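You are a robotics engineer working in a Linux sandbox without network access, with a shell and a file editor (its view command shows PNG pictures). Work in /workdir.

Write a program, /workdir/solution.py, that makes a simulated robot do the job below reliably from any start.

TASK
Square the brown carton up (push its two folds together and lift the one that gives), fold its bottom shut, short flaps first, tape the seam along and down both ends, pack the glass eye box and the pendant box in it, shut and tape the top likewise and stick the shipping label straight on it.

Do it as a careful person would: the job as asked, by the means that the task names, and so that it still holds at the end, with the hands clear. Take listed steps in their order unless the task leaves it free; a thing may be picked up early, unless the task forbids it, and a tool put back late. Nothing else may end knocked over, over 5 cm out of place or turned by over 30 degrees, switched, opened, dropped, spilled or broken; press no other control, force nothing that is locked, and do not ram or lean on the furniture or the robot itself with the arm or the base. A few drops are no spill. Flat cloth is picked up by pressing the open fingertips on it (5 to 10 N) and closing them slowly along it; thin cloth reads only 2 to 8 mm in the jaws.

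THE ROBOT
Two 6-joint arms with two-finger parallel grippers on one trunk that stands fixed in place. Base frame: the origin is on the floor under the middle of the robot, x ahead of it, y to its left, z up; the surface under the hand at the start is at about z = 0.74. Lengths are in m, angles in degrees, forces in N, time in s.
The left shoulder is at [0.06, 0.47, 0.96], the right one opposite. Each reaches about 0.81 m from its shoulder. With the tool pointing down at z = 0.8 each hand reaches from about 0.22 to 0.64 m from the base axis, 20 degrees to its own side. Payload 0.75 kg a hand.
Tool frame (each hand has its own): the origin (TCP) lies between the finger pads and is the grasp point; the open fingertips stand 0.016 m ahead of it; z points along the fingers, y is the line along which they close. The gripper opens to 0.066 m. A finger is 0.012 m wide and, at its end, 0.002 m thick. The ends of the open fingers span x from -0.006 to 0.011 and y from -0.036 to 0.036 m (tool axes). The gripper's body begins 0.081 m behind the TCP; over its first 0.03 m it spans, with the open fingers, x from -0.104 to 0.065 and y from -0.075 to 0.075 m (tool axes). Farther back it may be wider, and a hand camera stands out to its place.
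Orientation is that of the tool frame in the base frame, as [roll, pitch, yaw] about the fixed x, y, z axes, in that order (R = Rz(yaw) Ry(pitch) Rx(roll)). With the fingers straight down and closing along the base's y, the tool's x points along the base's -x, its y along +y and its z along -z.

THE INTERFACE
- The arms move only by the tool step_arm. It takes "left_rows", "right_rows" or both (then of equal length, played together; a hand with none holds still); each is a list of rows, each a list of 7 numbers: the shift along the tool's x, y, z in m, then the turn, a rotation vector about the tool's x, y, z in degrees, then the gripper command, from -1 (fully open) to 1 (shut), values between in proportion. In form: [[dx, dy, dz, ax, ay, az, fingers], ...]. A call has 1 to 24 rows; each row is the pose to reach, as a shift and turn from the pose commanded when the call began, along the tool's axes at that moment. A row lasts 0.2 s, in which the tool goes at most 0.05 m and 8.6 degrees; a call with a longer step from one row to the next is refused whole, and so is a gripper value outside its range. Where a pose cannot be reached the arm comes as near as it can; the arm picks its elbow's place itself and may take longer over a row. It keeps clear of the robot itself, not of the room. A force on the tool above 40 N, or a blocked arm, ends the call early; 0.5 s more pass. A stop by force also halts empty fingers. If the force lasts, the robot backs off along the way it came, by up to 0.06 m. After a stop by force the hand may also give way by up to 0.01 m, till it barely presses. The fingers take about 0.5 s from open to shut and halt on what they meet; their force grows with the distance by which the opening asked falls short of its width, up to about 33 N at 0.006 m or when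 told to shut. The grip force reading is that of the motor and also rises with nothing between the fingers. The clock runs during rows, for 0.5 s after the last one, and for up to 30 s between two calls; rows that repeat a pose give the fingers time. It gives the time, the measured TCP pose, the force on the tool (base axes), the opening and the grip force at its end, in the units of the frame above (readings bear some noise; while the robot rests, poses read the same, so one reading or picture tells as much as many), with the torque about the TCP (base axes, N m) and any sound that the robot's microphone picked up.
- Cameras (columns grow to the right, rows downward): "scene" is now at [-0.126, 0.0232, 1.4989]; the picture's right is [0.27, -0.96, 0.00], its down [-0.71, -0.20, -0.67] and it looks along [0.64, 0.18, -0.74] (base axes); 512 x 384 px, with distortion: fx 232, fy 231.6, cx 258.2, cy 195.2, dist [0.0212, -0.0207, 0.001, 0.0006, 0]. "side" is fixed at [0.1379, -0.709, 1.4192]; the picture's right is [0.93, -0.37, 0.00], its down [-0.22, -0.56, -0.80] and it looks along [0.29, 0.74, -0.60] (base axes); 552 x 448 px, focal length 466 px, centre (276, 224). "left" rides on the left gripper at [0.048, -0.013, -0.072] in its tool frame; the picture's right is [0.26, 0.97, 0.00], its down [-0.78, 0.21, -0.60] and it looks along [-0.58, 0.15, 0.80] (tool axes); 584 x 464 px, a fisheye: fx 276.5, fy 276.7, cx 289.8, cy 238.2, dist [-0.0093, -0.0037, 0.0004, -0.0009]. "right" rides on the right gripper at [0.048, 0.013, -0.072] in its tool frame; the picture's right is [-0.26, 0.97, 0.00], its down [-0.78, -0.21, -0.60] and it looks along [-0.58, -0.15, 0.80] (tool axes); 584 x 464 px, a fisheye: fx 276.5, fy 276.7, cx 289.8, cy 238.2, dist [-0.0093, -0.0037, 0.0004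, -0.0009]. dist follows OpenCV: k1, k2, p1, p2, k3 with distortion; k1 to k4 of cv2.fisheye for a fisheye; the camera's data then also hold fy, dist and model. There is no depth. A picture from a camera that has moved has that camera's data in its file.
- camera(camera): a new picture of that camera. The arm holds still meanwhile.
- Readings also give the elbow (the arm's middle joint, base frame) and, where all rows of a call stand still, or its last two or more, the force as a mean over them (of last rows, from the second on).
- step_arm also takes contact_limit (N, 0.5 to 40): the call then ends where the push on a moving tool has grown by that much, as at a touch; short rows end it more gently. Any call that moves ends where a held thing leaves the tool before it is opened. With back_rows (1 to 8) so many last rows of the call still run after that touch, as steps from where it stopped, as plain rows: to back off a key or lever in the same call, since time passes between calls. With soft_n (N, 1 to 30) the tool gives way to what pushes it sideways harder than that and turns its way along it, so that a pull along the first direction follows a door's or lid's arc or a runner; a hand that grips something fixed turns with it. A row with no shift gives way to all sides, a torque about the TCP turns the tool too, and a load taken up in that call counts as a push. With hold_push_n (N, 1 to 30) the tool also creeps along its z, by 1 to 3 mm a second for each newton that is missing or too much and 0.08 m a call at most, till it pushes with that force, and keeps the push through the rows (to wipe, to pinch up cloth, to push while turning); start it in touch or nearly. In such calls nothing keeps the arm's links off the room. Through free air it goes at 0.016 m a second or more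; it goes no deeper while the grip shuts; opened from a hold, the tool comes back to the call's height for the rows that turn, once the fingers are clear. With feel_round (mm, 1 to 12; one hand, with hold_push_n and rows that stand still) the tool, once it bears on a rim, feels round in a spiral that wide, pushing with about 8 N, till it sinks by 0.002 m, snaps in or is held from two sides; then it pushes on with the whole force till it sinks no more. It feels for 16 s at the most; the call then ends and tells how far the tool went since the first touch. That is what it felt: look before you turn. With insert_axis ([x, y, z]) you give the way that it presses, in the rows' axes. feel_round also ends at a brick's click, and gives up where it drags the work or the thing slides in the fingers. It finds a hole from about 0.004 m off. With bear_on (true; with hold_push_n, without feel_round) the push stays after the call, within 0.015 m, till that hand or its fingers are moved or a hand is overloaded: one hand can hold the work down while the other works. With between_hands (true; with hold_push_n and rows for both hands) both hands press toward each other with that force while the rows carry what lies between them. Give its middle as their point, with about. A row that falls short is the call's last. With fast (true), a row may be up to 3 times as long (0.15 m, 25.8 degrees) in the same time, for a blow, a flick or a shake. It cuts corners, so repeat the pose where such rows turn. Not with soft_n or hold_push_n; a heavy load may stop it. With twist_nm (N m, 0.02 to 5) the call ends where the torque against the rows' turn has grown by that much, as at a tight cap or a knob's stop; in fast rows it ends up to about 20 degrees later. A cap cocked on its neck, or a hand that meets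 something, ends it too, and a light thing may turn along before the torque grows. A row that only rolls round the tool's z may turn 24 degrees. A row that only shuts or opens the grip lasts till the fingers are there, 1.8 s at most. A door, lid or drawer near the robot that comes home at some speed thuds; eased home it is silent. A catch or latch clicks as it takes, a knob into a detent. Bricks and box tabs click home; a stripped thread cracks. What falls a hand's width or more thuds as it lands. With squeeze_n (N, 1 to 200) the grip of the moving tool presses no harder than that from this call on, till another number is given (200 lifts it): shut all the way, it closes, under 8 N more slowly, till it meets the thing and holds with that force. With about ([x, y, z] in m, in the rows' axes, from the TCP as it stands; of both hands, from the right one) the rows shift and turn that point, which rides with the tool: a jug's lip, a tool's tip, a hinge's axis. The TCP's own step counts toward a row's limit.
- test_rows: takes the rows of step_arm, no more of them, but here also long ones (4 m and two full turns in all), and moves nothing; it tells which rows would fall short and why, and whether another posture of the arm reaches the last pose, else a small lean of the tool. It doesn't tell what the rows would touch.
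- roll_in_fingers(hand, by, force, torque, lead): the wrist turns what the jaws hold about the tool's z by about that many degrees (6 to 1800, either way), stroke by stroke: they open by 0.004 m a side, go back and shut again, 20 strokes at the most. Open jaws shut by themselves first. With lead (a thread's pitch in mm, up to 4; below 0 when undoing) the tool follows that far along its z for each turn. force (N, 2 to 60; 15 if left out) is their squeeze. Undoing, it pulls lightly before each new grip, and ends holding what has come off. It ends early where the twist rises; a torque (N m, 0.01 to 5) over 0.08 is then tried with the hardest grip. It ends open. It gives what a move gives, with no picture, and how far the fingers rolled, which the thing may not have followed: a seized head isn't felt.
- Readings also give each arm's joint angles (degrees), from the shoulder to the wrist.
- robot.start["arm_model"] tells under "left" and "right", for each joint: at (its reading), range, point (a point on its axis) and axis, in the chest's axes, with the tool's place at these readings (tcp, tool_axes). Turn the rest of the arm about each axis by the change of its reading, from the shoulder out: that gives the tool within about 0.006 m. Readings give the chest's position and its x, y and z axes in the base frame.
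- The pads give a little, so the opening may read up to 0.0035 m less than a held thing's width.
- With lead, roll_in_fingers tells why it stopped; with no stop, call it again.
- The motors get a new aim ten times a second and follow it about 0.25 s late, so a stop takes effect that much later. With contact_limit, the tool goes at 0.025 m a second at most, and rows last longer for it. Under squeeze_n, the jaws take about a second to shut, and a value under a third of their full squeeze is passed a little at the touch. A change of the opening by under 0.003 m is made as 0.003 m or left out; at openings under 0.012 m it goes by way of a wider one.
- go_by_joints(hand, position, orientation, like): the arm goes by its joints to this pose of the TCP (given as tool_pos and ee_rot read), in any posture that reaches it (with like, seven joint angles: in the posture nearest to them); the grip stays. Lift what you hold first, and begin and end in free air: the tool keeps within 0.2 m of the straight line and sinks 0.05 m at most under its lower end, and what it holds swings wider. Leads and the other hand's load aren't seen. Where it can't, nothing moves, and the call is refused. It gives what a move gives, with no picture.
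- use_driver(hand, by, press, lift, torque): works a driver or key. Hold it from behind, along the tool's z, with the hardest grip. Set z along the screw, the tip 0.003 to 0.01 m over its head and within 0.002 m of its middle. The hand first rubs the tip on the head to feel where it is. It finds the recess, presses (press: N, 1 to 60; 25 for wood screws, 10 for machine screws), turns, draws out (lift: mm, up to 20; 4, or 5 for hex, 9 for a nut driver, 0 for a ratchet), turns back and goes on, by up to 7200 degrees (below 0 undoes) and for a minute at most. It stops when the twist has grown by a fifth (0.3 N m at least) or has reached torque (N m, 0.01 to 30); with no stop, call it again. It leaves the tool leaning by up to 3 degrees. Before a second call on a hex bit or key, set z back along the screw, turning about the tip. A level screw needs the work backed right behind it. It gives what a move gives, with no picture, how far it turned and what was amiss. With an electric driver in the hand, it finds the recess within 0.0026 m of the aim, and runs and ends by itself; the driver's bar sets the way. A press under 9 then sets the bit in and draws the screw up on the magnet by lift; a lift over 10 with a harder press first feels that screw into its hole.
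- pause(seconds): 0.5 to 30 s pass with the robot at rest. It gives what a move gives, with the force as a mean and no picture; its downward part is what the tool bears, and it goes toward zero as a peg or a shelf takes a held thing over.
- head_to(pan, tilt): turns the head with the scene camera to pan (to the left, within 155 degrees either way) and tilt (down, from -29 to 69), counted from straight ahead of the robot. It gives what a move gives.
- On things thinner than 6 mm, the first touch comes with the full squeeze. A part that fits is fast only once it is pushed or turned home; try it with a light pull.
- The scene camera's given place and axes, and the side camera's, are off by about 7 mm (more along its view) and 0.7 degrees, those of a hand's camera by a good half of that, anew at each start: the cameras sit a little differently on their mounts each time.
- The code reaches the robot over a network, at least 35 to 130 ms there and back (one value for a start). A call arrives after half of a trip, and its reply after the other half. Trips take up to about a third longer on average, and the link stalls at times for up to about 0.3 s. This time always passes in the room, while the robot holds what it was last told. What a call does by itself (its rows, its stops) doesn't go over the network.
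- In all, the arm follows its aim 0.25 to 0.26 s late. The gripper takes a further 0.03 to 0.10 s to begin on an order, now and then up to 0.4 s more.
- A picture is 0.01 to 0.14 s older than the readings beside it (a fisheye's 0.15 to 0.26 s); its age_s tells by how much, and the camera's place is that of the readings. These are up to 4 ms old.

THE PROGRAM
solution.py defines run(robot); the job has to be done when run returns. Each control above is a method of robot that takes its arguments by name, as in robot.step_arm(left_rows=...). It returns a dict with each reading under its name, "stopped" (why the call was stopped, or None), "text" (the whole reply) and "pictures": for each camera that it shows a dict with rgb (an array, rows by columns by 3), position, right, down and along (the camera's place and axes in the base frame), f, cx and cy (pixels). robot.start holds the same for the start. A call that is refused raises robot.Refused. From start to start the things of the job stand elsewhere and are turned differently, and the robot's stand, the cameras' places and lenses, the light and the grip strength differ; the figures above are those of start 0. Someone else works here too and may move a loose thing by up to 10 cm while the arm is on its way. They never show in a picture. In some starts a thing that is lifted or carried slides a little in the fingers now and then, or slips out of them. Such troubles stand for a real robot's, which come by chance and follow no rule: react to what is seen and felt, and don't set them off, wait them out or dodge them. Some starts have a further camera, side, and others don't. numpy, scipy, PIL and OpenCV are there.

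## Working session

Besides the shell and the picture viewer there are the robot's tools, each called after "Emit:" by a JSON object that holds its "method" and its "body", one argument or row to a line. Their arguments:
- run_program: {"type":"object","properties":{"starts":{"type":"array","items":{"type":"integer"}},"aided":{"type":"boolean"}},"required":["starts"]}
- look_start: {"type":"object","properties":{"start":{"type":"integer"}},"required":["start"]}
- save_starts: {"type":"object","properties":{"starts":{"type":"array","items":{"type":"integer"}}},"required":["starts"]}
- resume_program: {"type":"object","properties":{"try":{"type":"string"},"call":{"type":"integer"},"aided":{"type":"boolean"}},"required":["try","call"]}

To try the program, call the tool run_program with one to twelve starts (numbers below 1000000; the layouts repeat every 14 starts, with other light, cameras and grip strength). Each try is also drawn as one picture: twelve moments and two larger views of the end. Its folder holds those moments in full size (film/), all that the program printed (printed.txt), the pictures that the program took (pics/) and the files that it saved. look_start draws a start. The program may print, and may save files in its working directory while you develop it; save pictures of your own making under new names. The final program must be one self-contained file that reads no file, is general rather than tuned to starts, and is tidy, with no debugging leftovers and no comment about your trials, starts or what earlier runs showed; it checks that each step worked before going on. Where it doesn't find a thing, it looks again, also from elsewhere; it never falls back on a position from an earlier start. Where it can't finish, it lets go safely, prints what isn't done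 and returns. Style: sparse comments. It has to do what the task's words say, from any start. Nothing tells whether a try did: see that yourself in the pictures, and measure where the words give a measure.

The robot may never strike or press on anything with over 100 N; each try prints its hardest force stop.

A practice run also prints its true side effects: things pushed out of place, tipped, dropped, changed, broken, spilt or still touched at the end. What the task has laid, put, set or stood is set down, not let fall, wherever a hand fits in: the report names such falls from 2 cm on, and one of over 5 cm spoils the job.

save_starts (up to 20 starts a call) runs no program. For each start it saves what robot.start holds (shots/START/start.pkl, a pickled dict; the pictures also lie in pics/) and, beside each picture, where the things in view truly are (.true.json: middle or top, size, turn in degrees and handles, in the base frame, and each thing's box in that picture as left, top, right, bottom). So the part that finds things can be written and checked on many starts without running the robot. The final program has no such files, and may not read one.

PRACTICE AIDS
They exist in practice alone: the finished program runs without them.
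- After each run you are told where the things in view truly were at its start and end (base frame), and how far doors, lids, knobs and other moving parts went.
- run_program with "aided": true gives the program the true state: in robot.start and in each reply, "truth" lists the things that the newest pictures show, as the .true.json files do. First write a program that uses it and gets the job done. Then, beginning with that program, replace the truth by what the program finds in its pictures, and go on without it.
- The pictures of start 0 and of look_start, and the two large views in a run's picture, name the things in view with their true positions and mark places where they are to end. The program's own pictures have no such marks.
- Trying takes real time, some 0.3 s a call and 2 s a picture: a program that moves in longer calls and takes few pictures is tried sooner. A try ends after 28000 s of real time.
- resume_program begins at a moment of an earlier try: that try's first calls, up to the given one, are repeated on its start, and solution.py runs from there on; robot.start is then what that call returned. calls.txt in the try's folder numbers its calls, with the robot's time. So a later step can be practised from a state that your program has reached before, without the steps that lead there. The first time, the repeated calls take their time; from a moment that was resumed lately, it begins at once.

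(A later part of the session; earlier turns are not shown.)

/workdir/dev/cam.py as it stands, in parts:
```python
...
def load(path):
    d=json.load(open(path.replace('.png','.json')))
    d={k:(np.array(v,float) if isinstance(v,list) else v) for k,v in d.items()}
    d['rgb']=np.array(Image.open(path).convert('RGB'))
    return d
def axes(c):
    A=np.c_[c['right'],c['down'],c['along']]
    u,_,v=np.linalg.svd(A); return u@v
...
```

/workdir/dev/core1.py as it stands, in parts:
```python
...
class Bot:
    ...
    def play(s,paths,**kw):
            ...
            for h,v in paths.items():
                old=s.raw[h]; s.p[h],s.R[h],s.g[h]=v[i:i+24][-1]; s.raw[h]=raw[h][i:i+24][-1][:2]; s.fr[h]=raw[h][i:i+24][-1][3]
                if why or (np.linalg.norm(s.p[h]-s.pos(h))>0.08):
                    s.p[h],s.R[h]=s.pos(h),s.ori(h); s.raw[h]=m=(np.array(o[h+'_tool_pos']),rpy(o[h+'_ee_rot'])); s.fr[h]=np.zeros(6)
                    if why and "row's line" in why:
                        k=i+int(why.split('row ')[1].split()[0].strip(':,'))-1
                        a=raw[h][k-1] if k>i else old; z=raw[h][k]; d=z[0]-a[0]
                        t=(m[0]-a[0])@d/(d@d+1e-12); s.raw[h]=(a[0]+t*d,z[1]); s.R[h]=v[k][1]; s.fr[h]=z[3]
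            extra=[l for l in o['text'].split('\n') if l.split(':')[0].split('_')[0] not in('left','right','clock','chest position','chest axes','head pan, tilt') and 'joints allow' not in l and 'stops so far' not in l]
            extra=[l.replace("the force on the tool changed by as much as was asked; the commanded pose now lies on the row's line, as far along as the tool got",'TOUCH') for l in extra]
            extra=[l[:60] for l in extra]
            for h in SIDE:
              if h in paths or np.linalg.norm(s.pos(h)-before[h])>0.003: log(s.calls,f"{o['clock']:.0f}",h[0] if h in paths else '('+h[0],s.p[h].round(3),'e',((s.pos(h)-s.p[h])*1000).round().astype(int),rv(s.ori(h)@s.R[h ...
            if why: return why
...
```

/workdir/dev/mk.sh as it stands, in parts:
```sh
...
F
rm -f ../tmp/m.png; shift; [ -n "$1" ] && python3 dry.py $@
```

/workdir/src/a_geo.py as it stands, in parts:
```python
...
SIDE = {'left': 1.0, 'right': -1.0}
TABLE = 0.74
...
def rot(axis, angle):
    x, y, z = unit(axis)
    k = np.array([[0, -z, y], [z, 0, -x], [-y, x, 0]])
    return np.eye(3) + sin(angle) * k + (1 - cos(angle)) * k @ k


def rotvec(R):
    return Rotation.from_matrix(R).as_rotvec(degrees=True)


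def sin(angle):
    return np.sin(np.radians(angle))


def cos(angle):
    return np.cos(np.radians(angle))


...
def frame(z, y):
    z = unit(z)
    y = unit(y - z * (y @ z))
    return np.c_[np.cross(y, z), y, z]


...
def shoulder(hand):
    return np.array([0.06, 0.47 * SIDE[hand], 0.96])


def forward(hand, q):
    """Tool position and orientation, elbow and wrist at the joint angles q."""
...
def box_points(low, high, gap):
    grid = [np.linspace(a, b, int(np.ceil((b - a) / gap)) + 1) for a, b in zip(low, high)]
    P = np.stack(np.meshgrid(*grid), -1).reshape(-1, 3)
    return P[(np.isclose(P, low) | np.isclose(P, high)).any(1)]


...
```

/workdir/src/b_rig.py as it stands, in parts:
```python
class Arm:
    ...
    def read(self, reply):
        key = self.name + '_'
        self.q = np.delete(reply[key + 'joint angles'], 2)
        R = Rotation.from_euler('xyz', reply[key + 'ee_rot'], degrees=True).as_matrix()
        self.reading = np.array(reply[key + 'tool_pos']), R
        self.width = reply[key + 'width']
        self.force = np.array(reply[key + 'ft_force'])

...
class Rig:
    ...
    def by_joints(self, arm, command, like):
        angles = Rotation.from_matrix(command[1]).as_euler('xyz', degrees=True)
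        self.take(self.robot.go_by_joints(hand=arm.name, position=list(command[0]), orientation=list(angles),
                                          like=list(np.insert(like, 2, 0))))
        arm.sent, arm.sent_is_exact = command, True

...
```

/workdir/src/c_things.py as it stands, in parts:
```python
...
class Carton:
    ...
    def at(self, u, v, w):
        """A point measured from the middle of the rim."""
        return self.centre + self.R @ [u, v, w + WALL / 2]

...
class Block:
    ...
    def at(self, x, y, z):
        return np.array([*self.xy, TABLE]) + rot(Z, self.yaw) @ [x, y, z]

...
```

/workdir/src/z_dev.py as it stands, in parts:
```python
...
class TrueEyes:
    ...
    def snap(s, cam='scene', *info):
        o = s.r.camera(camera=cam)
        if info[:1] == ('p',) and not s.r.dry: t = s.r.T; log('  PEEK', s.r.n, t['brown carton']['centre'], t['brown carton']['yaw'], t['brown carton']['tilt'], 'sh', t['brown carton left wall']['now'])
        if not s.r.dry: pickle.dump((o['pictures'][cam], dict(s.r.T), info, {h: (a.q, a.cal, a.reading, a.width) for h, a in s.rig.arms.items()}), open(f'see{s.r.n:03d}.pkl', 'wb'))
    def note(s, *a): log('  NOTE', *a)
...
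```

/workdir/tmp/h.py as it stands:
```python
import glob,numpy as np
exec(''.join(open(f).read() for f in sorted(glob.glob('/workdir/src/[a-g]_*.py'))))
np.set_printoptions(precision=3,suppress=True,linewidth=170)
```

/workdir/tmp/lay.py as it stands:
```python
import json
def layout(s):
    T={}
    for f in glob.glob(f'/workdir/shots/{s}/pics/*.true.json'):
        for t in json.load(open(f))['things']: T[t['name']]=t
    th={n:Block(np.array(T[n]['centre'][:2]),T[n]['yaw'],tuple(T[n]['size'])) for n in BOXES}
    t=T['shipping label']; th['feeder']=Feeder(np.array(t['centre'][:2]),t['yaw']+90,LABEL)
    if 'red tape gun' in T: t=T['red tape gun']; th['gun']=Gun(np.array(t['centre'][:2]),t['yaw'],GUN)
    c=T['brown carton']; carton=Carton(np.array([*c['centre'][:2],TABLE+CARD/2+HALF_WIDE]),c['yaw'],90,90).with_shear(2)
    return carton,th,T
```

```bash
cd /workdir; cat > tmp/s.py <<'EOF'
exec(open('/workdir/tmp/h.py').read())
import pickle
allr=pickle.load(open('/workdir/tmp/cal_res.pkl','rb'))
def cols(h,q):
    p,R,e,w=forward(h,q); J=np.zeros((6,6)); tau=np.zeros(6)
    masses=lambda q:(lambda p,R,e,w:9.8*(0.9*e[2]+0.9*w[2]+0.6*(p+R@[-0.02,0,-0.1])[2]))(*forward(h,q))
    for i in range(6):
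        q2=q.copy(); q2[i]+=0.01; p2,R2,_,_=forward(h,q2); J[:3,i]=rotvec(R2@R.T)/0.01; J[3:,i]=(p2-p)*1000/0.01; tau[i]=-(masses(q2)-masses(q))/np.radians(0.01)
    c=R@[0.048,-0.013*SIDE[h],-0.072]; M=np.zeros((6,6)); M[:3,:3]=R; M[3:,3:]=R
    for k in range(3): M[3:,k]=np.cross(R[:,k],-c)*np.radians(1)*1000
    T=lambda v:np.r_[0,0,0,v][:,None]
    rotc=lambda a,o:np.r_[a,np.cross(a,p-o)*17.45][:,None]
    up=rot(Z,-SIDE[h]*q[0])@rot(Y,q[1]); fo=up@rot(Y,q[2])
    return dict(J=(J,[3]*6),mount=(M,[0.4]*3+[4]*3),shift=(np.r_[np.zeros((3,3)),np.eye(3)],[8]*3),shiftz=(T(Z),[3]),shiftxy=(np.c_[T(X),T(Y)],[4]*2),
      flex=(J*tau,[0.01,0.2,0.3,1,1,1]),lash=(J*np.tanh(tau/0.05),[0.01,.01,.01,0.5,0.5,0.5]),gain=(J*(q-[30,20,80,0,60,0])/57,[0.5]*6),
      links=(np.c_[T(up[:,2]),T(fo[:,2])],[3]*2),tilt=(np.c_[rotc(X,shoulder(h)),rotc(Y,shoulder(h))],[0.5]*2),
      ecc=(np.c_[J*sin(q),J*cos(q)],[0.5]*12),twist=(np.c_[rotc(up[:,2],e),rotc(up[:,0],e),rotc(fo[:,0],w)],[0.5]*3))
Wt=np.array([1/0.2]*3+[1/1.0]*3)
for model in ('J mount','J mount shiftxy','J mount shift','J mount shift flex','J mount flex','J mount shift lash','J mount shift gain','J mount shift links','J mount shift tilt','J mount shift ecc','J mount shift twist','J mount gain tilt links','J mount shift flex lash gain links tilt twist'):
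    E=[];S=[]
    for s,res in allr.items():
        for hand in SIDE:
            A=[];y=[]
            for h,q,x,sd,n,r in res:
                if h!=hand or r>0.4 or sd[3:].max()>2: continue
                c=cols(h,np.array(q)); A.append(np.hstack([c[k][0] for k in model.split()])); y.append(x)
            pr=np.concatenate([c[k][1] for k in model.split()]); A=np.array(A);y=np.array(y)
            fit=lambda m:np.linalg.lstsq(np.r_[(A[m]*Wt[:,None]).reshape(-1,len(pr)),np.diag(1/pr)],np.r_[(y[m]*Wt).ravel(),np.zeros(len(pr))],rcond=None)[0]
            for i in range(len(y)): E.append(A[i]@fit(np.arange(len(y))!=i)-y[i])
            S.append(fit(slice(None)))
    E=np.array(E); print(model.ljust(46),len(E),np.round(1.48*np.median(np.abs(E),0),2))
    if model in('J mount shift flex','J mount shift lash','J mount shift gain'): print(np.round(np.array(S)[:,12:],2))
EOF
python3 tmp/s.py
```

```text
J mount                                        92 [0.36 0.51 0.35 2.73 2.01 1.74]
J mount shiftxy                                92 [0.28 0.39 0.27 2.18 2.12 1.42]
J mount shift                                  92 [0.3  0.37 0.24 2.32 2.23 1.35]
J mount shift flex                             92 [0.3  0.4  0.28 2.34 2.45 1.51]
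[[ -4.02   0.05  -3.89   0.     0.03  -0.25   0.04  -0.3   -0.84]
 [ -6.47  -0.99  -1.71  -0.     0.07  -0.15   0.28   0.69  -0.84]
 [ 26.38  13.6  -20.86  -0.    -0.14   2.33  -5.51  -3.2  -18.86]
 [ -6.07   5.73  -1.72   0.    -0.01  -0.04   0.28   0.39  -0.59]
 [ -5.66  -0.13  -1.21   0.    -0.02   0.    -0.08  -0.2   -1.31]
 [  5.07  -0.46 -11.07   0.     0.08  -0.05   0.06  -0.64  -0.51]]
J mount flex                                   92 [0.36 0.4  0.34 2.65 2.49 1.61]
J mount shift lash                             92 [0.31 0.35 0.31 2.17 2.06 1.38]
[[ -3.35   0.02  -3.75   0.     0.    -0.    -0.    -0.17  -0.15]
 [ -7.52  -1.42   0.45   0.    -0.     0.     0.08  -0.01  -0.33]
 [ 21.26  13.32 -16.16  -0.     0.     0.    -0.59  -0.56  -2.85]
 [ -5.73   5.8   -1.82   0.     0.    -0.     0.02   0.06  -0.14]
 [ -5.48  -0.29  -1.32  -0.     0.    -0.    -0.04  -0.04  -0.19]
 [  3.76  -1.46  -8.31  -0.    -0.     0.    -0.06  -0.2   -0.35]]
J mount shift gain                             92 [0.34 0.39 0.29 2.34 2.11 1.32]
[[ -4.54   0.64  -3.43  -0.1    0.43   0.37  -0.     0.21  -0.04]
 [ -5.04   0.39  -1.67   0.59   0.66   0.1   -0.23  -0.17  -0.03]
 [ 22.25  13.18 -22.08  -2.13  -2.62  -1.59   1.79   0.23   0.74]
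 [ -5.08   6.62  -1.55   0.47   0.19   0.08  -0.28  -0.09  -0.01]
 [ -6.2    0.46  -0.06   0.16   0.17   0.18  -0.02  -0.19  -0.07]
 [  5.39  -0.41 -11.34   0.14   0.63   0.04  -0.16   0.27  -0.06]]
J mount shift links                            92 [0.3  0.37 0.25 2.28 2.11 1.38]
J mount shift tilt                             92 [0.3  0.37 0.24 2.04 2.24 1.07]
J mount shift ecc                              92 [0.38 0.38 0.25 2.32 2.27 1.44]
J mount shift twist                            92 [0.31 0.38 0.26 1.68 1.94 1.35]
J mount gain tilt links                        92 [0.32 0.4  0.25 2.44 2.1  1.42]
J mount shift flex lash gain links tilt twist  92 [0.31 0.42 0.28 1.92 2.04 1.3 ]
```

Emit:
{"method": "save_starts", "body": {
  "starts": [14,15,16,17,18,19,20,21,22,23,24,25,26,27,28,29,30,31,32,33]
}}

```text
shots/14: start.pkl, pics/000_scene.true.json, pics/000_right.true.json, pics/000_left.true.json, pics/000_side.true.json
shots/15: start.pkl, pics/000_scene.true.json, pics/000_right.true.json, pics/000_left.true.json, pics/000_side.true.json
shots/16: start.pkl, pics/000_scene.true.json, pics/000_right.true.json, pics/000_left.true.json, pics/000_side.true.json
shots/17: start.pkl, pics/000_scene.true.json, pics/000_right.true.json, pics/000_left.true.json, pics/000_side.true.json
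shots/18: start.pkl, pics/000_scene.true.json, pics/000_right.true.json, pics/000_left.true.json, pics/000_side.true.json
shots/19: start.pkl, pics/000_scene.true.json, pics/000_right.true.json, pics/000_left.true.json, pics/000_side.true.json
shots/20: start.pkl, pics/000_scene.true.json, pics/000_right.true.json, pics/000_left.true.json, pics/000_side.true.json
shots/21: start.pkl, pics/000_scene.true.json, pics/000_right.true.json, pics/000_left.true.json, pics/000_side.true.json
shots/22: start.pkl, pics/000_scene.true.json, pics/000_right.true.json, pics/000_left.true.json, pics/000_side.true.json
shots/23: start.pkl, pics/000_scene.true.json, pics/000_right.true.json, pics/000_left.true.json, pics/000_side.true.json
shots/24: start.pkl, pics/000_scene.true.json, pics/000_right.true.json, pics/000_left.true.json, pics/000_side.true.json
shots/25: start.pkl, pics/000_scene.true.json, pics/000_right.true.json, pics/000_left.true.json, pics/000_side.true.json
shots/26: start.pkl, pics/000_scene.true.json, pics/000_right.true.json, pics/000_left.true.json, pics/000_side.true.json
shots/27: start.pkl, pics/000_scene.true.json, pics/000_right.true.json, pics/000_left.true.json, pics/000_side.true.json
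shots/28: start.pkl, pics/000_scene.true.json, pics/000_right.true.json, pics/000_left.true.json, pics/000_side.true.json
shots/29: start.pkl, pics/000_scene.true.json, pics/000_right.true.json, pics/000_left.true.json, pics/000_side.true.json
shots/30: start.pkl, pics/000_scene.true.json, pics/000_right.true.json, pics/000_left.true.json, pics/000_side.true.json
shots/31: start.pkl, pics/000_scene.true.json, pics/000_right.true.json, pics/000_left.true.json, pics/000_side.true.json
shots/32: start.pkl, pics/000_scene.true.json, pics/000_right.true.json, pics/000_left.true.json, pics/000_side.true.json
shots/33: start.pkl, pics/000_scene.true.json, pics/000_right.true.json, pics/000_left.true.json, pics/000_side.true.json
```

```bash
cd /workdir; ls shots | wc -l; python3 - <<'EOF'
import pickle,numpy as np,cv2
ims=[]
for s in range(14,34):
    o=pickle.load(open(f'shots/{s}/start.pkl','rb')); p=o['pictures']['scene']; im=p['rgb'][...,::-1]
    print(s,im.shape[:2],round(p['f']),np.round(p['position'],2),[k for k in o if 'head' in k and o[k]] and o['head pan, tilt'],o['pictures']['left']['rgb'].shape[:2],round(o['pictures']['left']['f']),'side' in o['pictures'])
    im=cv2.resize(im,(320,240),interpolation=cv2.INTER_AREA); cv2.putText(im,str(s),(4,16),0,0.6,(0,0,255),2); ims.append(im)
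cv2.imwrite('tmp/m.png',np.vstack([np.hstack(ims[i:i+5]) for i in range(0,20,5)]))
EOF
```

```text
34
14 (384, 512) 259 [-0.13 -0.    1.49] [-3.6, 55.5] (464, 584) 276 True
15 (384, 512) 239 [-0.14  0.03  1.49] [22.1, 54.6] (464, 584) 276 True
16 (384, 512) 228 [-0.14  0.05  1.49] [33.7, 50.8] (464, 584) 276 True
17 (384, 512) 233 [-0.14  0.01  1.48] [9.3, 59.4] (464, 584) 276 True
18 (384, 512) 259 [-0.12  0.    1.5 ] [0.2, 47.3] (464, 584) 276 True
19 (384, 512) 222 [-0.13  0.04  1.5 ] [24.8, 44.8] (464, 584) 276 True
20 (384, 512) 260 [-0.12  0.03  1.5 ] [18.9, 44.9] (464, 584) 276 True
21 (384, 512) 252 [-0.13  0.    1.49] [1.7, 50.7] (464, 584) 276 True
22 (384, 512) 224 [-0.13  0.03  1.5 ] [19.9, 50.1] (464, 584) 276 True
23 (384, 512) 232 [-0.13  0.02  1.49] [18.1, 53.4] (464, 584) 276 True
24 (384, 512) 267 [-0.13 -0.01  1.5 ] [-10.2, 49.1] (464, 584) 276 True
25 (384, 512) 219 [-0.13  0.01  1.49] [10.1, 54.4] (464, 584) 276 True
26 (384, 512) 220 [-0.13 -0.    1.49] [-2.3, 52.9] (464, 584) 276 True
27 (384, 512) 266 [-0.14  0.03  1.49] [25.0, 53.1] (464, 584) 276 True
28 (384, 512) 272 [-0.12  0.    1.5 ] [1.8, 48.2] (464, 584) 276 True
29 (384, 512) 248 [-0.12 -0.    1.5 ] [-0.1, 45.3] (464, 584) 276 True
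30 (384, 512) 243 [-0.13  0.    1.49] [2.1, 53.0] (464, 584) 276 True
31 (384, 512) 236 [-0.13  0.02  1.49] [13.0, 56.6] (464, 584) 276 True
32 (384, 512) 270 [-0.13  0.    1.49] [3.1, 53.8] (464, 584) 276 True
33 (384, 512) 251 [-0.13  0.02  1.49] [13.3, 54.9] (464, 584) 276 True
```

View /workdir/tmp/m.png

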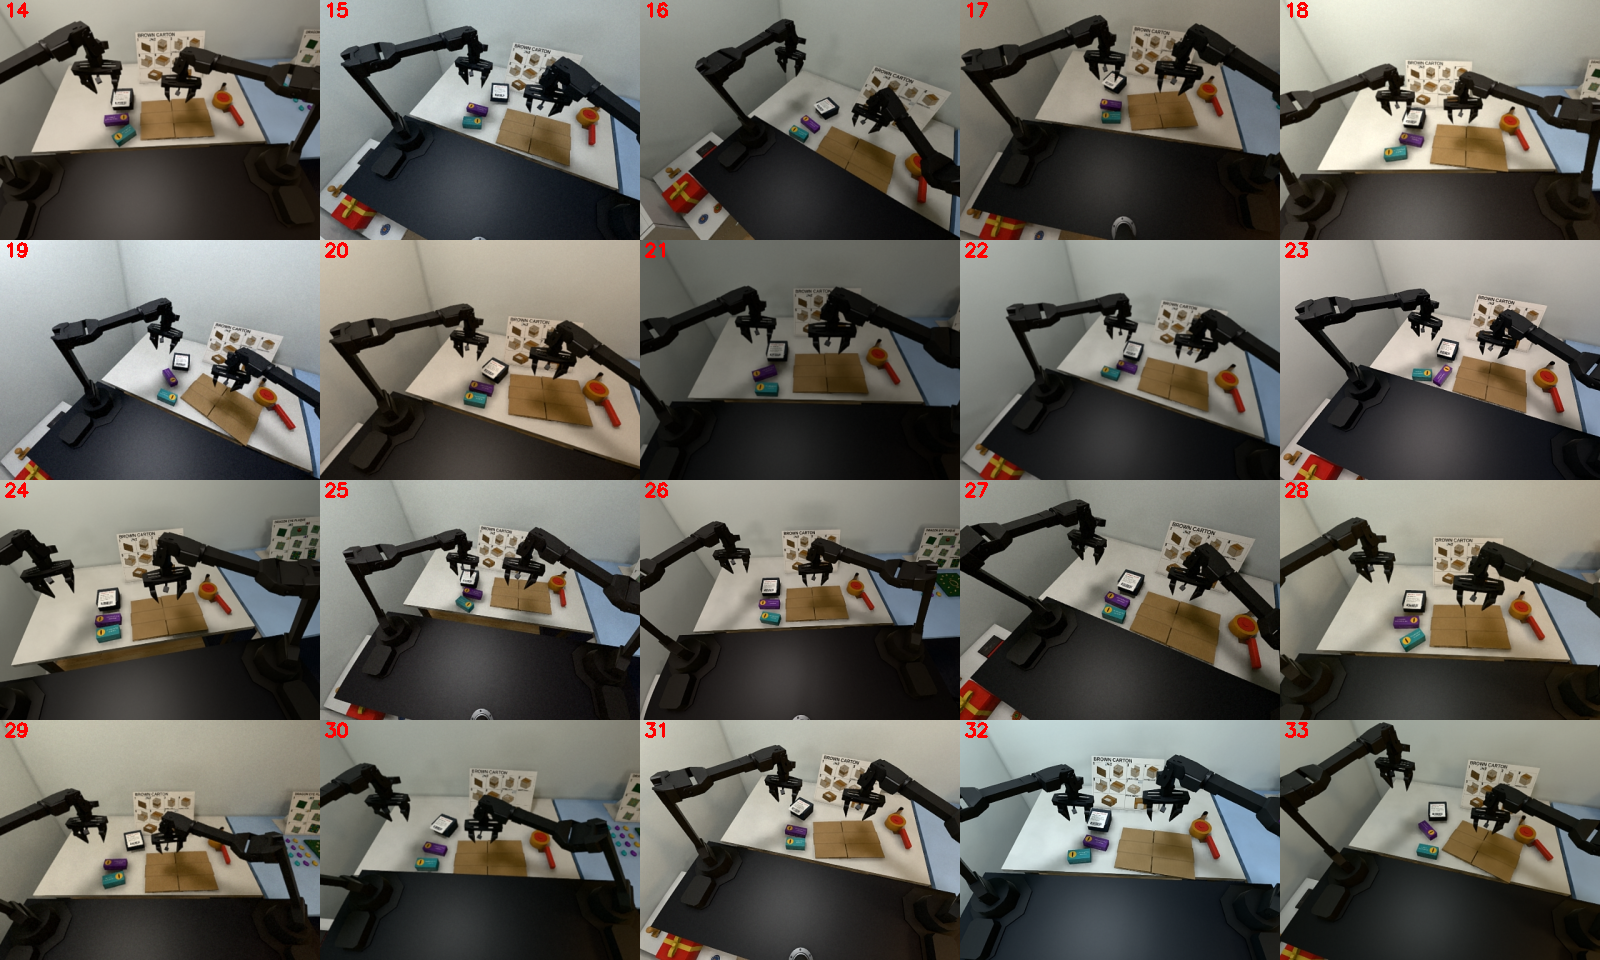

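```bash
cd /workdir; cat > src/d_eyes.py <<'EOF'


# ---------------------------------------------------------------- pictures

class View:
    """A picture, balanced so that the table is white, and the camera that took it."""

    def __init__(self, picture, arm=None):
        self.arm, self.state = arm, arm and (arm.q, arm.reading)
        self.given = np.array(picture['position']), frame(picture['along'], np.array(picture['down']))
        self.place, self.axes = self.given
        self.K = np.array([[picture['f'], 0, picture['cx']], [0, picture.get('fy', picture['f']), picture['cy']], [0, 0, 1]])
        self.dist, self.fisheye = np.array(picture.get('dist', np.zeros(5)), float), picture.get('model') == 'fisheye'
        self.rgb = np.array(picture['rgb'], np.float32)
        table = self.sample(self.rgb, box_points((0.3, -0.45, TABLE), (0.7, 0.45, TABLE), 0.01))
        table = table[np.isfinite(table[:, 0])]
        level = table.min(1)
        self.rgb /= np.median(table[level > 0.8 * np.percentile(level, 98)], 0)

    def pixels(self, P):
        q = (np.reshape(P, (-1, 3)) - self.place) @ self.axes
        flat = q[:, :2] / np.maximum(q[:, 2:], 1e-6)
        if self.fisheye:
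            uv = cv2.fisheye.distortPoints(flat[None], self.K, self.dist)[0]
        else:
            uv = cv2.projectPoints(np.c_[flat, np.ones(len(q))], np.zeros(3), np.zeros(3), self.K, self.dist)[0][:, 0]
        return np.where(np.linalg.norm(flat, axis=1, keepdims=True) < 1.6, uv, -99)

    def directions(self, uv):
        """Lines of sight in the camera's own axes."""
        flat = (cv2.fisheye if self.fisheye else cv2).undistortPoints(np.array([uv], float), self.K, self.dist).reshape(-1, 2)
        return np.c_[flat, np.ones(len(flat))] / np.sqrt(1 + (flat ** 2).sum(1, keepdims=True))

    def sample(self, image, P):
        return read(image, self.pixels(P))


def read(image, uv):
    """Values at places between pixels; nan outside the picture."""
    layers = [ndimage.map_coordinates(layer.astype(np.float32), [uv[..., 1], uv[..., 0]], order=1, cval=np.nan)
              for layer in np.moveaxis(np.atleast_3d(image), 2, 0)]
    return np.stack(layers, -1) if image.ndim == 3 else layers[0]
EOF
cat > tmp/s.py <<'EOF'
exec(open('/workdir/tmp/h.py').read()); exec(open('/workdir/tmp/lay.py').read())
import pickle
st={}
for s in range(34):
    o=pickle.load(open(f'/workdir/shots/{s}/start.pkl','rb')); c,th,T=layout(s)
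    for cam in ('scene','left','right'):
        v=View(o['pictures'][cam])
        G=lambda f,xs,ys,z:np.array([f(x,y,z) for x in xs for y in ys])
        L=np.linspace
        P={'carton':np.array([c.centre+c.R@[u,0,w] for u in L(-.15,.15,9) for w in L(-.1,.1,7)]),
           'teal':G(th['glass eye box'].at,L(-.04,.04,9),(-.02,.02),.05),'purple':G(th['pendant box'].at,L(-.05,.05,9),(-.019,.019),.04),
           'feeder':G(th['feeder'].at,L(.066,.076,3),L(-.04,.04,5),.075),'label':G(th['feeder'].at,L(-.05,.05,7),L(-.04,.04,5),.075)}
        if 'gun' in th: P.update(handle=G(th['gun'].at,L(-.13,-.05,9),(-.014,),.045),hub=G(th['gun'].at,L(.02,.05,4),L(0,.016,3),.058),roll=np.array([th['gun'].at(.034+.046*cos(a),.008+.046*sin(a),.056) for a in range(0,360,20)]))
        if cam!='scene': P={k:P[k] for k in ('carton',)}
        for k,p in P.items():
            x=v.sample(v.rgb,p); x=x[np.isfinite(x[:,0])]; 
            if k!='feeder': x=x[x.max(1)>0.2]
            if len(x)>5: st.setdefault((k,cam!='scene'),[]).append(np.median(x,0))
for k,x in st.items():
    x=np.array(x); h=cv2.cvtColor(x[None].astype('f'),cv2.COLOR_RGB2HSV)[0]
    print(k,len(x),'rgb',np.round(np.median(x,0),2),'H',np.round(np.percentile(h[:,0],[3,50,97])),'S',np.round(np.percentile(h[:,1],[3,50,97]),2),'V',np.round(np.percentile(h[:,2],[3,50,97]),2))
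EOF
python3 tmp/s.py; python3 - <<'EOF'
import json,glob,collections
d=collections.defaultdict(set)
for f in glob.glob('/workdir/shots/*/pics/*.true.json'):
    for t in json.load(open(f))['things']:
        if 'size' in t and 'flap' not in t['name'] and 'wall' not in t['name']: d[t['name']].add((tuple(t['size']),t['centre'][2]))
for k,v in d.items(): print(k,list(v)[:4])
EOF
```

```text
('carton', False) 34 rgb [0.65 0.51 0.31] H [33. 36. 37.] S [0.48 0.53 0.62] V [0.61 0.65 0.68]
('teal', False) 34 rgb [0.23 0.58 0.56] H [116. 183. 187.] S [0.12 0.55 0.74] V [0.36 0.59 0.76]
('purple', False) 34 rgb [0.37 0.2  0.44] H [271. 280. 329.] S [0.13 0.55 0.67] V [0.34 0.47 0.68]
('feeder', False) 34 rgb [0.39 0.4  0.41] H [102. 217. 351.] S [0.01 0.06 0.28] V [0.21 0.41 1.06]
('label', False) 34 rgb [1.03 1.02 1.04] H [201. 231. 340.] S [0.01 0.03 0.05] V [0.84 1.05 1.21]
('carton', True) 66 rgb [0.67 0.52 0.34] H [33. 35. 37.] S [0.44 0.49 0.57] V [0.6  0.67 0.74]
('handle', False) 10 rgb [0.67 0.19 0.12] H [ 4.  7. 10.] S [0.5  0.83 0.89] V [0.47 0.67 0.77]
('hub', False) 9 rgb [0.72 0.15 0.06] H [ 6.  8. 11.] S [0.9  0.92 0.94] V [0.68 0.72 0.77]
('roll', False) 10 rgb [0.71 0.41 0.09] H [24. 31. 35.] S [0.82 0.88 0.94] V [0.65 0.71 0.76]Traceback (most recent call last):
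  File "<stdin>", line 5, in <module>
KeyError: 'centre'
```

```bash
cd /workdir; python3 - <<'EOF'
import json,glob,collections,pickle
d=collections.defaultdict(set)
for f in glob.glob('/workdir/shots/*/pics/*.true.json'):
    for t in json.load(open(f))['things']:
        if 'size' in t: d[t['name']].add((tuple(t['size']),t['centre'][2]))
for k,v in d.items(): print(k,list(v)[:3])
T=pickle.load(open('runs/088_start0/after32.pkl','rb'))['T']
for k in ('brown carton left wall','brown carton back top flap','label feeder','red tape gun'): print({a:b for a,b in T[k].items() if a!='box'})
EOF
ls runs/*/cal.pkl; for r in $(ls runs | tail -36); do echo -n "$r:$(ls runs/$r/see*.pkl 2>/dev/null | wc -l) "; done
```

```text
runs/003_start0/cal.pkl
runs/003_start1/cal.pkl
runs/003_start3/cal.pkl
056_start0:8 057_start0:4 058_start0:6 059_start0:6 060_start0:8 061_start0:4 062_start0:7 063_start0:7 064_start0:6 065_start0:26 066_start0:6 067_start0:6 068_start0:8 069_start0:9 070_start0:13 071_start0:9 072_start0:2 073_start0:19 074_start0:8 075_start0:6 076_start0:10 077_start0:11 078_start0:15 079_start0:23 080_start0:10 081_start0:14 082_start0:19 083_start0:7 084_start0:12 085_start0:19 086_start0:2 087_start0:9 088_start0:14 089_start0:4 090_start0:9 091_start0:11 Traceback (most recent call last):
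  File "<stdin>", line 5, in <module>
KeyError: 'centre'
```

```bash
cd /workdir; ls; ls src dev tmp | head -120; wc -l src/*.py
```

```text
dev
lg
pics
runs
shots
solution.py
src
start0
tmp
dev:
cal.pkl
cam.py
core0.py
core1.py
core2.py
core3.py
dry.py
e0.py
e1.py
e10.py
e11.py
e12.py
e13.py
e14.py
e15.py
e16.py
e17.py
e18.py
e19.py
e2.py
e20.py
e21.py
e22.py
e23.py
e24.py
e25.py
e26.py
e27.py
e28.py
e29.py
e3.py
e4.py
e5.py
e6.py
e7.py
e8.py
e9.py
fit0.py
geo.py
kin.py
l2.sh
last.sh
lg.sh
mk.sh
mont.py
plan.py

src:
a_geo.py
b_rig.py
c_things.py
d_eyes.py
dry.py
e_job.py
mk.py
sub.py
x1.py
xh.py
z_dev.py

tmp:
a.py
all_a.png
all_b.png
b.py
c.py
cal_res.pkl
dry
g.py
h.py
lay.png
lay.py
lib.py
m.png
m2.png
pp.txt
s.py
s0_left.png
s0_right.png
s0_scene.png
s0_side.png
s1.py
s2.py
s3.py
s4.py
s5.py
sag.py
t1.py
  157 src/a_geo.py
  203 src/b_rig.py
  126 src/c_things.py
   42 src/d_eyes.py
   61 src/dry.py
  594 src/e_job.py
   12 src/mk.py
    4 src/sub.py
   17 src/x1.py
   10 src/xh.py
  127 src/z_dev.py
 1353 total
```

```bash
cd /workdir/src; cat a_geo.py c_things.py
```

```text
"""Squares up a flat carton, shuts and tapes its bottom, packs it, shuts and tapes its top and labels it."""
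from contextlib import suppress
from dataclasses import dataclass, field, replace
from itertools import product

import cv2
import numpy as np
from scipy import ndimage
from scipy.optimize import least_squares
from scipy.spatial.transform import Rotation

X, Y, Z = np.eye(3)
SIDE = {'left': 1.0, 'right': -1.0}
TABLE = 0.74
OPEN, SHUT = -1.0, 1.0


class Trouble(Exception):
    """A step did not work."""


# ---------------------------------------------------------------- geometry

def unit(v):
    return np.asarray(v, float) / np.linalg.norm(v)


def turn(vector):
    return Rotation.from_rotvec(vector, degrees=True).as_matrix()


def rot(axis, angle):
    x, y, z = unit(axis)
    k = np.array([[0, -z, y], [z, 0, -x], [-y, x, 0]])
    return np.eye(3) + sin(angle) * k + (1 - cos(angle)) * k @ k


def rotvec(R):
    return Rotation.from_matrix(R).as_rotvec(degrees=True)


def sin(angle):
    return np.sin(np.radians(angle))


def cos(angle):
    return np.cos(np.radians(angle))


def heading(v):
    return np.degrees(np.arctan2(v[1], v[0]))


def wrap(angle, period=360, around=0):
    return (angle - around + period / 2) % period - period / 2 + around


def mix(a, b, t):
    return np.asarray(a) * (1 - t) + np.asarray(b) * t


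def frame(z, y):
    z = unit(z)
    y = unit(y - z * (y @ z))
    return np.c_[np.cross(y, z), y, z]


def tool(az, tilt, roll=0):
    """Fingers down, then swung by tilt toward the heading az."""
    return rot(Z, az) @ rot(Y, 180 - tilt) @ rot(Z, roll)


TIP = np.array([0.0025, 0, 0.016])


def by_tip(point, R, grip=None):
    return point - R @ TIP, R, grip


def jaws(width):
    return 1 - width / 0.033


# ---------------------------------------------------------------- the arms

LIMITS = np.array([[-175, 175], [-104, 70], [2, 178], [-175, 175], [-105, 126], [-175, 175.0]])
UPPER_ARM, FOREARM, HAND, WRIST_REACH = np.array([0.05955, 0, 0.3]), 0.3, 0.1997, 0.599


def shoulder(hand):
    return np.array([0.06, 0.47 * SIDE[hand], 0.96])


def forward(hand, q):
    """Tool position and orientation, elbow and wrist at the joint angles q."""
    s = -SIDE[hand]
    upper = rot(Z, s * q[0]) @ rot(Y, q[1])
    fore = upper @ rot(Y, q[2])
    R = fore @ rot(Z, s * q[3]) @ rot(Y, q[4]) @ rot(Z, s * q[5])
    elbow = shoulder(hand) + upper @ UPPER_ARM
    wrist = elbow + FOREARM * fore[:, 2]
    return wrist + HAND * R[:, 2], R, elbow, wrist


def inverse(hand, p, R, wrist_up=False):
    """Joint angles for a tool pose, or None out of reach."""
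    s = -SIDE[hand]
    w = p - HAND * R[:, 2] - shoulder(hand)
    a, crank = np.linalg.norm(UPPER_ARM), np.arctan2(UPPER_ARM[0], UPPER_ARM[2])
    c = (w @ w - a * a - FOREARM ** 2) / (2 * a * FOREARM)
    if abs(c) > 1:
        return None
    bend = np.arccos(c)
    lift = np.arctan2(np.hypot(w[0], w[1]), w[2]) - np.arctan2(FOREARM * np.sin(bend), a + FOREARM * c) - crank
    az = np.arctan2(w[1], w[0])
    M = (rot(Z, np.degrees(az)) @ rot(Y, np.degrees(lift + bend + crank))).T @ R
    k = -1 if wrist_up else 1
    return np.degrees([s * az, lift, bend + crank, s * np.arctan2(k * M[1, 2], k * M[0, 2]),
                       k * np.arccos(np.clip(M[2, 2], -1, 1)), s * np.arctan2(k * M[2, 1], -k * M[2, 0])])


def lean_into_reach(hand, p, R, most=12):
    """Swings the tool a little toward the line from the shoulder where the wrist would be out of reach."""
    way = p - shoulder(hand)
    length = np.linalg.norm(way)
    allowed = np.arccos(np.clip((length ** 2 + HAND ** 2 - WRIST_REACH ** 2) / (2 * length * HAND), -1, 1))
    excess = np.degrees(np.arccos(np.clip(way @ R[:, 2] / length, -1, 1)) - allowed)
    return R if excess <= 0 else rot(np.cross(R[:, 2], way), min(excess, most)) @ R


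def joint_margin(q):
    return -99 if q is None else min((q - LIMITS[:, 0]).min(), (LIMITS[:, 1] - q).min(), abs(q[4]) - 2)


def box_points(low, high, gap):
    grid = [np.linspace(a, b, int(np.ceil((b - a) / gap)) + 1) for a, b in zip(low, high)]
    P = np.stack(np.meshgrid(*grid), -1).reshape(-1, 3)
    return P[(np.isclose(P, low) | np.isclose(P, high)).any(1)]


def box_distance(P, centre, R, size):
    d = np.abs((P - centre) @ R) - np.asarray(size) / 2
    return np.linalg.norm(np.maximum(d, 0), axis=-1) + np.minimum(d.max(-1), 0)


# Rail, motor, the two cameras and the wrist, in tool millimetres.
HAND_PARTS = [((-28, -75, -94), (25, 75, -67)), ((-38, -30, -132), (15, 30, -94)), ((-104, -25, -111), (-60, 25, -85)),
              ((-125, -25, -130), (-60, 25, -111)), ((40, -28, -88), (65, 28, -66)), ((-22, -22, -200), (22, 22, -132))]
PLATFORM = np.array([-0.11, 0, 0.733]), np.eye(3), (0.6, 1.4, 0.2)
HAND_BODY = np.vstack([box_points(low, high, 20) for low, high in HAND_PARTS]) / 1000


def hand_points(p, R, grip):
    fingers = [(x, side * (16.5 * (1 - grip) + y), 16 - 61 * t) for t in np.linspace(0, 1, 6) for side in (-1, 1)
               for x in np.linspace(-3.5 - 23.5 * t, 8.5 + 21.5 * t, 3) for y in (0, 2 + 25 * t)]
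    return p + np.vstack([HAND_BODY, np.array(fingers) / 1000]) @ R.T


# ---------------------------------------------------------------- the things

HALF_LONG, HALF_WIDE, WALL, CARD, FLAP = 0.1068, 0.0938, 0.086, 0.0035, 0.094
FLAPS = 'LRFK'  # the short flaps at -u and +u, the long ones at -v and +v


@dataclass
class Carton:
    """Own axes: u along the seam, v across it, w toward the end being worked on.

    That end faces up at pitch 0 and the robot at pitch 90. The walls meet at `shear` degrees.
    """
    centre: np.ndarray
    az: float
    pitch: float = 0.0
    shear: float = 90.0
    flaps: dict = field(default_factory=lambda: dict.fromkeys(FLAPS, 0.0))
    far_end_shut: bool = False

    @property
    def R(self):
        return rot(Z, self.az) @ rot(X, self.pitch)

    def at(self, u, v, w):
        """A point measured from the middle of the rim."""
        return self.centre + self.R @ [u, v, w + WALL / 2]

    def hinge(self, name, angle):
        """Middle of a flap's crease and the directions up the flap, to its inner side and along the crease."""
        slant = np.array([cos(self.shear), sin(self.shear), 0])
        sign = -1 if name in 'LF' else 1
        if name in 'LR':
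            middle, crease, outward = sign * HALF_LONG * X - 0.004 * Z, slant, sign * np.cross(slant, Z)
        else:
            middle, crease, outward = sign * HALF_WIDE * slant, X, sign * Y
        up, inner = Z * cos(angle) - outward * sin(angle), -outward * cos(angle) - Z * sin(angle)
        return self.at(*middle), self.R @ up, self.R @ inner, self.R @ crease

    def pinch(self, name, angle, aside, lean, grip, back=0.0, radius=0.074):
        """Jaws round a short flap, aside from its middle and leaning along its edge."""
        hinge, up, _, crease = self.hinge(name, angle)
        R = frame(crease * sin(lean) - up * cos(lean), np.cross(up, crease))
        return hinge + up * radius + crease * aside - back * R[:, 2], R, grip

    def push(self, name, angle, radius, aside, R, grip=SHUT, off=0.003):
        """Fingertip on the outer face of a flap."""
        hinge, up, inner, crease = self.hinge(name, angle)
        return by_tip(hinge + up * radius + crease * aside - inner * off, R, grip)

    def on_wall(self, toward, aside, gap, lift=0.0):
        """Open fingers against the wall that lies behind the heading `toward`, in the carton's axes."""
        half = (HALF_WIDE if toward % 180 else HALF_LONG) + CARD / 2
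        return by_tip(self.at(*rot(Z, toward) @ [-half - gap, aside, lift - 0.022]), self.R @ tool(toward, 28), OPEN)

    def on_corner(self, toward, gap, lift=0.0):
        """Open fingers astride the upright edge that lies behind the diagonal heading `toward`."""
        way = rot(Z, toward) @ X
        corner = -np.sign(way) * [HALF_LONG + CARD / 2, HALF_WIDE + CARD / 2, 0]
        return by_tip(self.at(*corner + (0.028 - gap) * way + (lift - 0.022) * Z), self.R @ tool(toward, 28), OPEN)

    def with_flaps(self, **angles):
        return replace(self, flaps={**self.flaps, **angles})

    def with_shear(self, shear):
        """The same carton lying on the same wall."""
        move = HALF_WIDE * np.array([cos(shear) - cos(self.shear), sin(shear) - sin(self.shear), 0])
        return replace(self, centre=self.centre + self.R @ move, shear=shear)

    def placed(self, xy, az):
        return replace(self, centre=np.array([xy[0], xy[1], self.centre[2]]), az=az)

    def panels(self):
        """Walls and flaps as (centre, axes, size)."""
        out = []
        for name in FLAPS:
            short = name in 'LR'
            length = 2 * (HALF_WIDE if short else HALF_LONG)
            hinge, up, inner, crease = self.hinge(name, 0)
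            middle = hinge - up * ((hinge - self.centre) @ up)
            out.append((middle, np.c_[up, inner, crease], (WALL, CARD, length + CARD)))
            for mirror, angle in ((np.eye(3), self.flaps[name]), (np.eye(3) - 2 * np.outer(up, up), 90 * self.far_end_shut)):
                hinge, *axes = self.hinge(name, angle)
                axes = np.column_stack(axes)
                out.append((middle + mirror @ (hinge + axes[:, 0] * FLAP / 2 - middle), mirror @ axes,
                            (FLAP, CARD, length - 0.009)))
        return out


@dataclass
class Block:
    """Something that stands on the table."""
    xy: np.ndarray
    yaw: float
    size: tuple

    def at(self, x, y, z):
        return np.array([*self.xy, TABLE]) + rot(Z, self.yaw) @ [x, y, z]

    def panels(self):
        return [(self.at(0, 0, self.size[2] / 2), rot(Z, self.yaw), self.size)]


class Gun(Block):
    def panels(self):
        handle = self.at(-0.092, -0.014, 0.029), rot(Z, self.yaw), (0.122, 0.024, 0.04)
        head = self.at(0.115, -0.03, 0.029), rot(Z, self.yaw), (0.077, 0.065, 0.058)
        return [handle, head] + [(self.at(0.034, 0.008, 0.029), rot(Z, a), (0.108, 0.045, 0.058)) for a in (0, 45, 90, 135)]


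class Feeder(Block):
    """Placed by the label, which sticks out over its near edge."""

    def panels(self):
        return [(self.at(0.026, 0, 0.0375), rot(Z, self.yaw), (0.118, 0.12, 0.075)),
                (self.at(0, 0, 0.074), rot(Z, self.yaw), (*self.size[:2], 0.002))]


LABEL = (0.114, 0.092, 0.075)
BOXES = {'pendant box': (0.13, 0.052, 0.04), 'glass eye box': (0.11, 0.055, 0.05)}
GUN = (0.307, 0.125, 0.058)
GUN_GRIP = (-0.06, -0.014, 0.025)
# Once lifted, the gun swings in the jaws till its handle rests on the hand.
ROLLER_IN_HAND, GUN_IN_HAND = np.array([-0.1613, -0.0381, 0.1233]), tool(0, 38).T
ROLLER = 0.011
```

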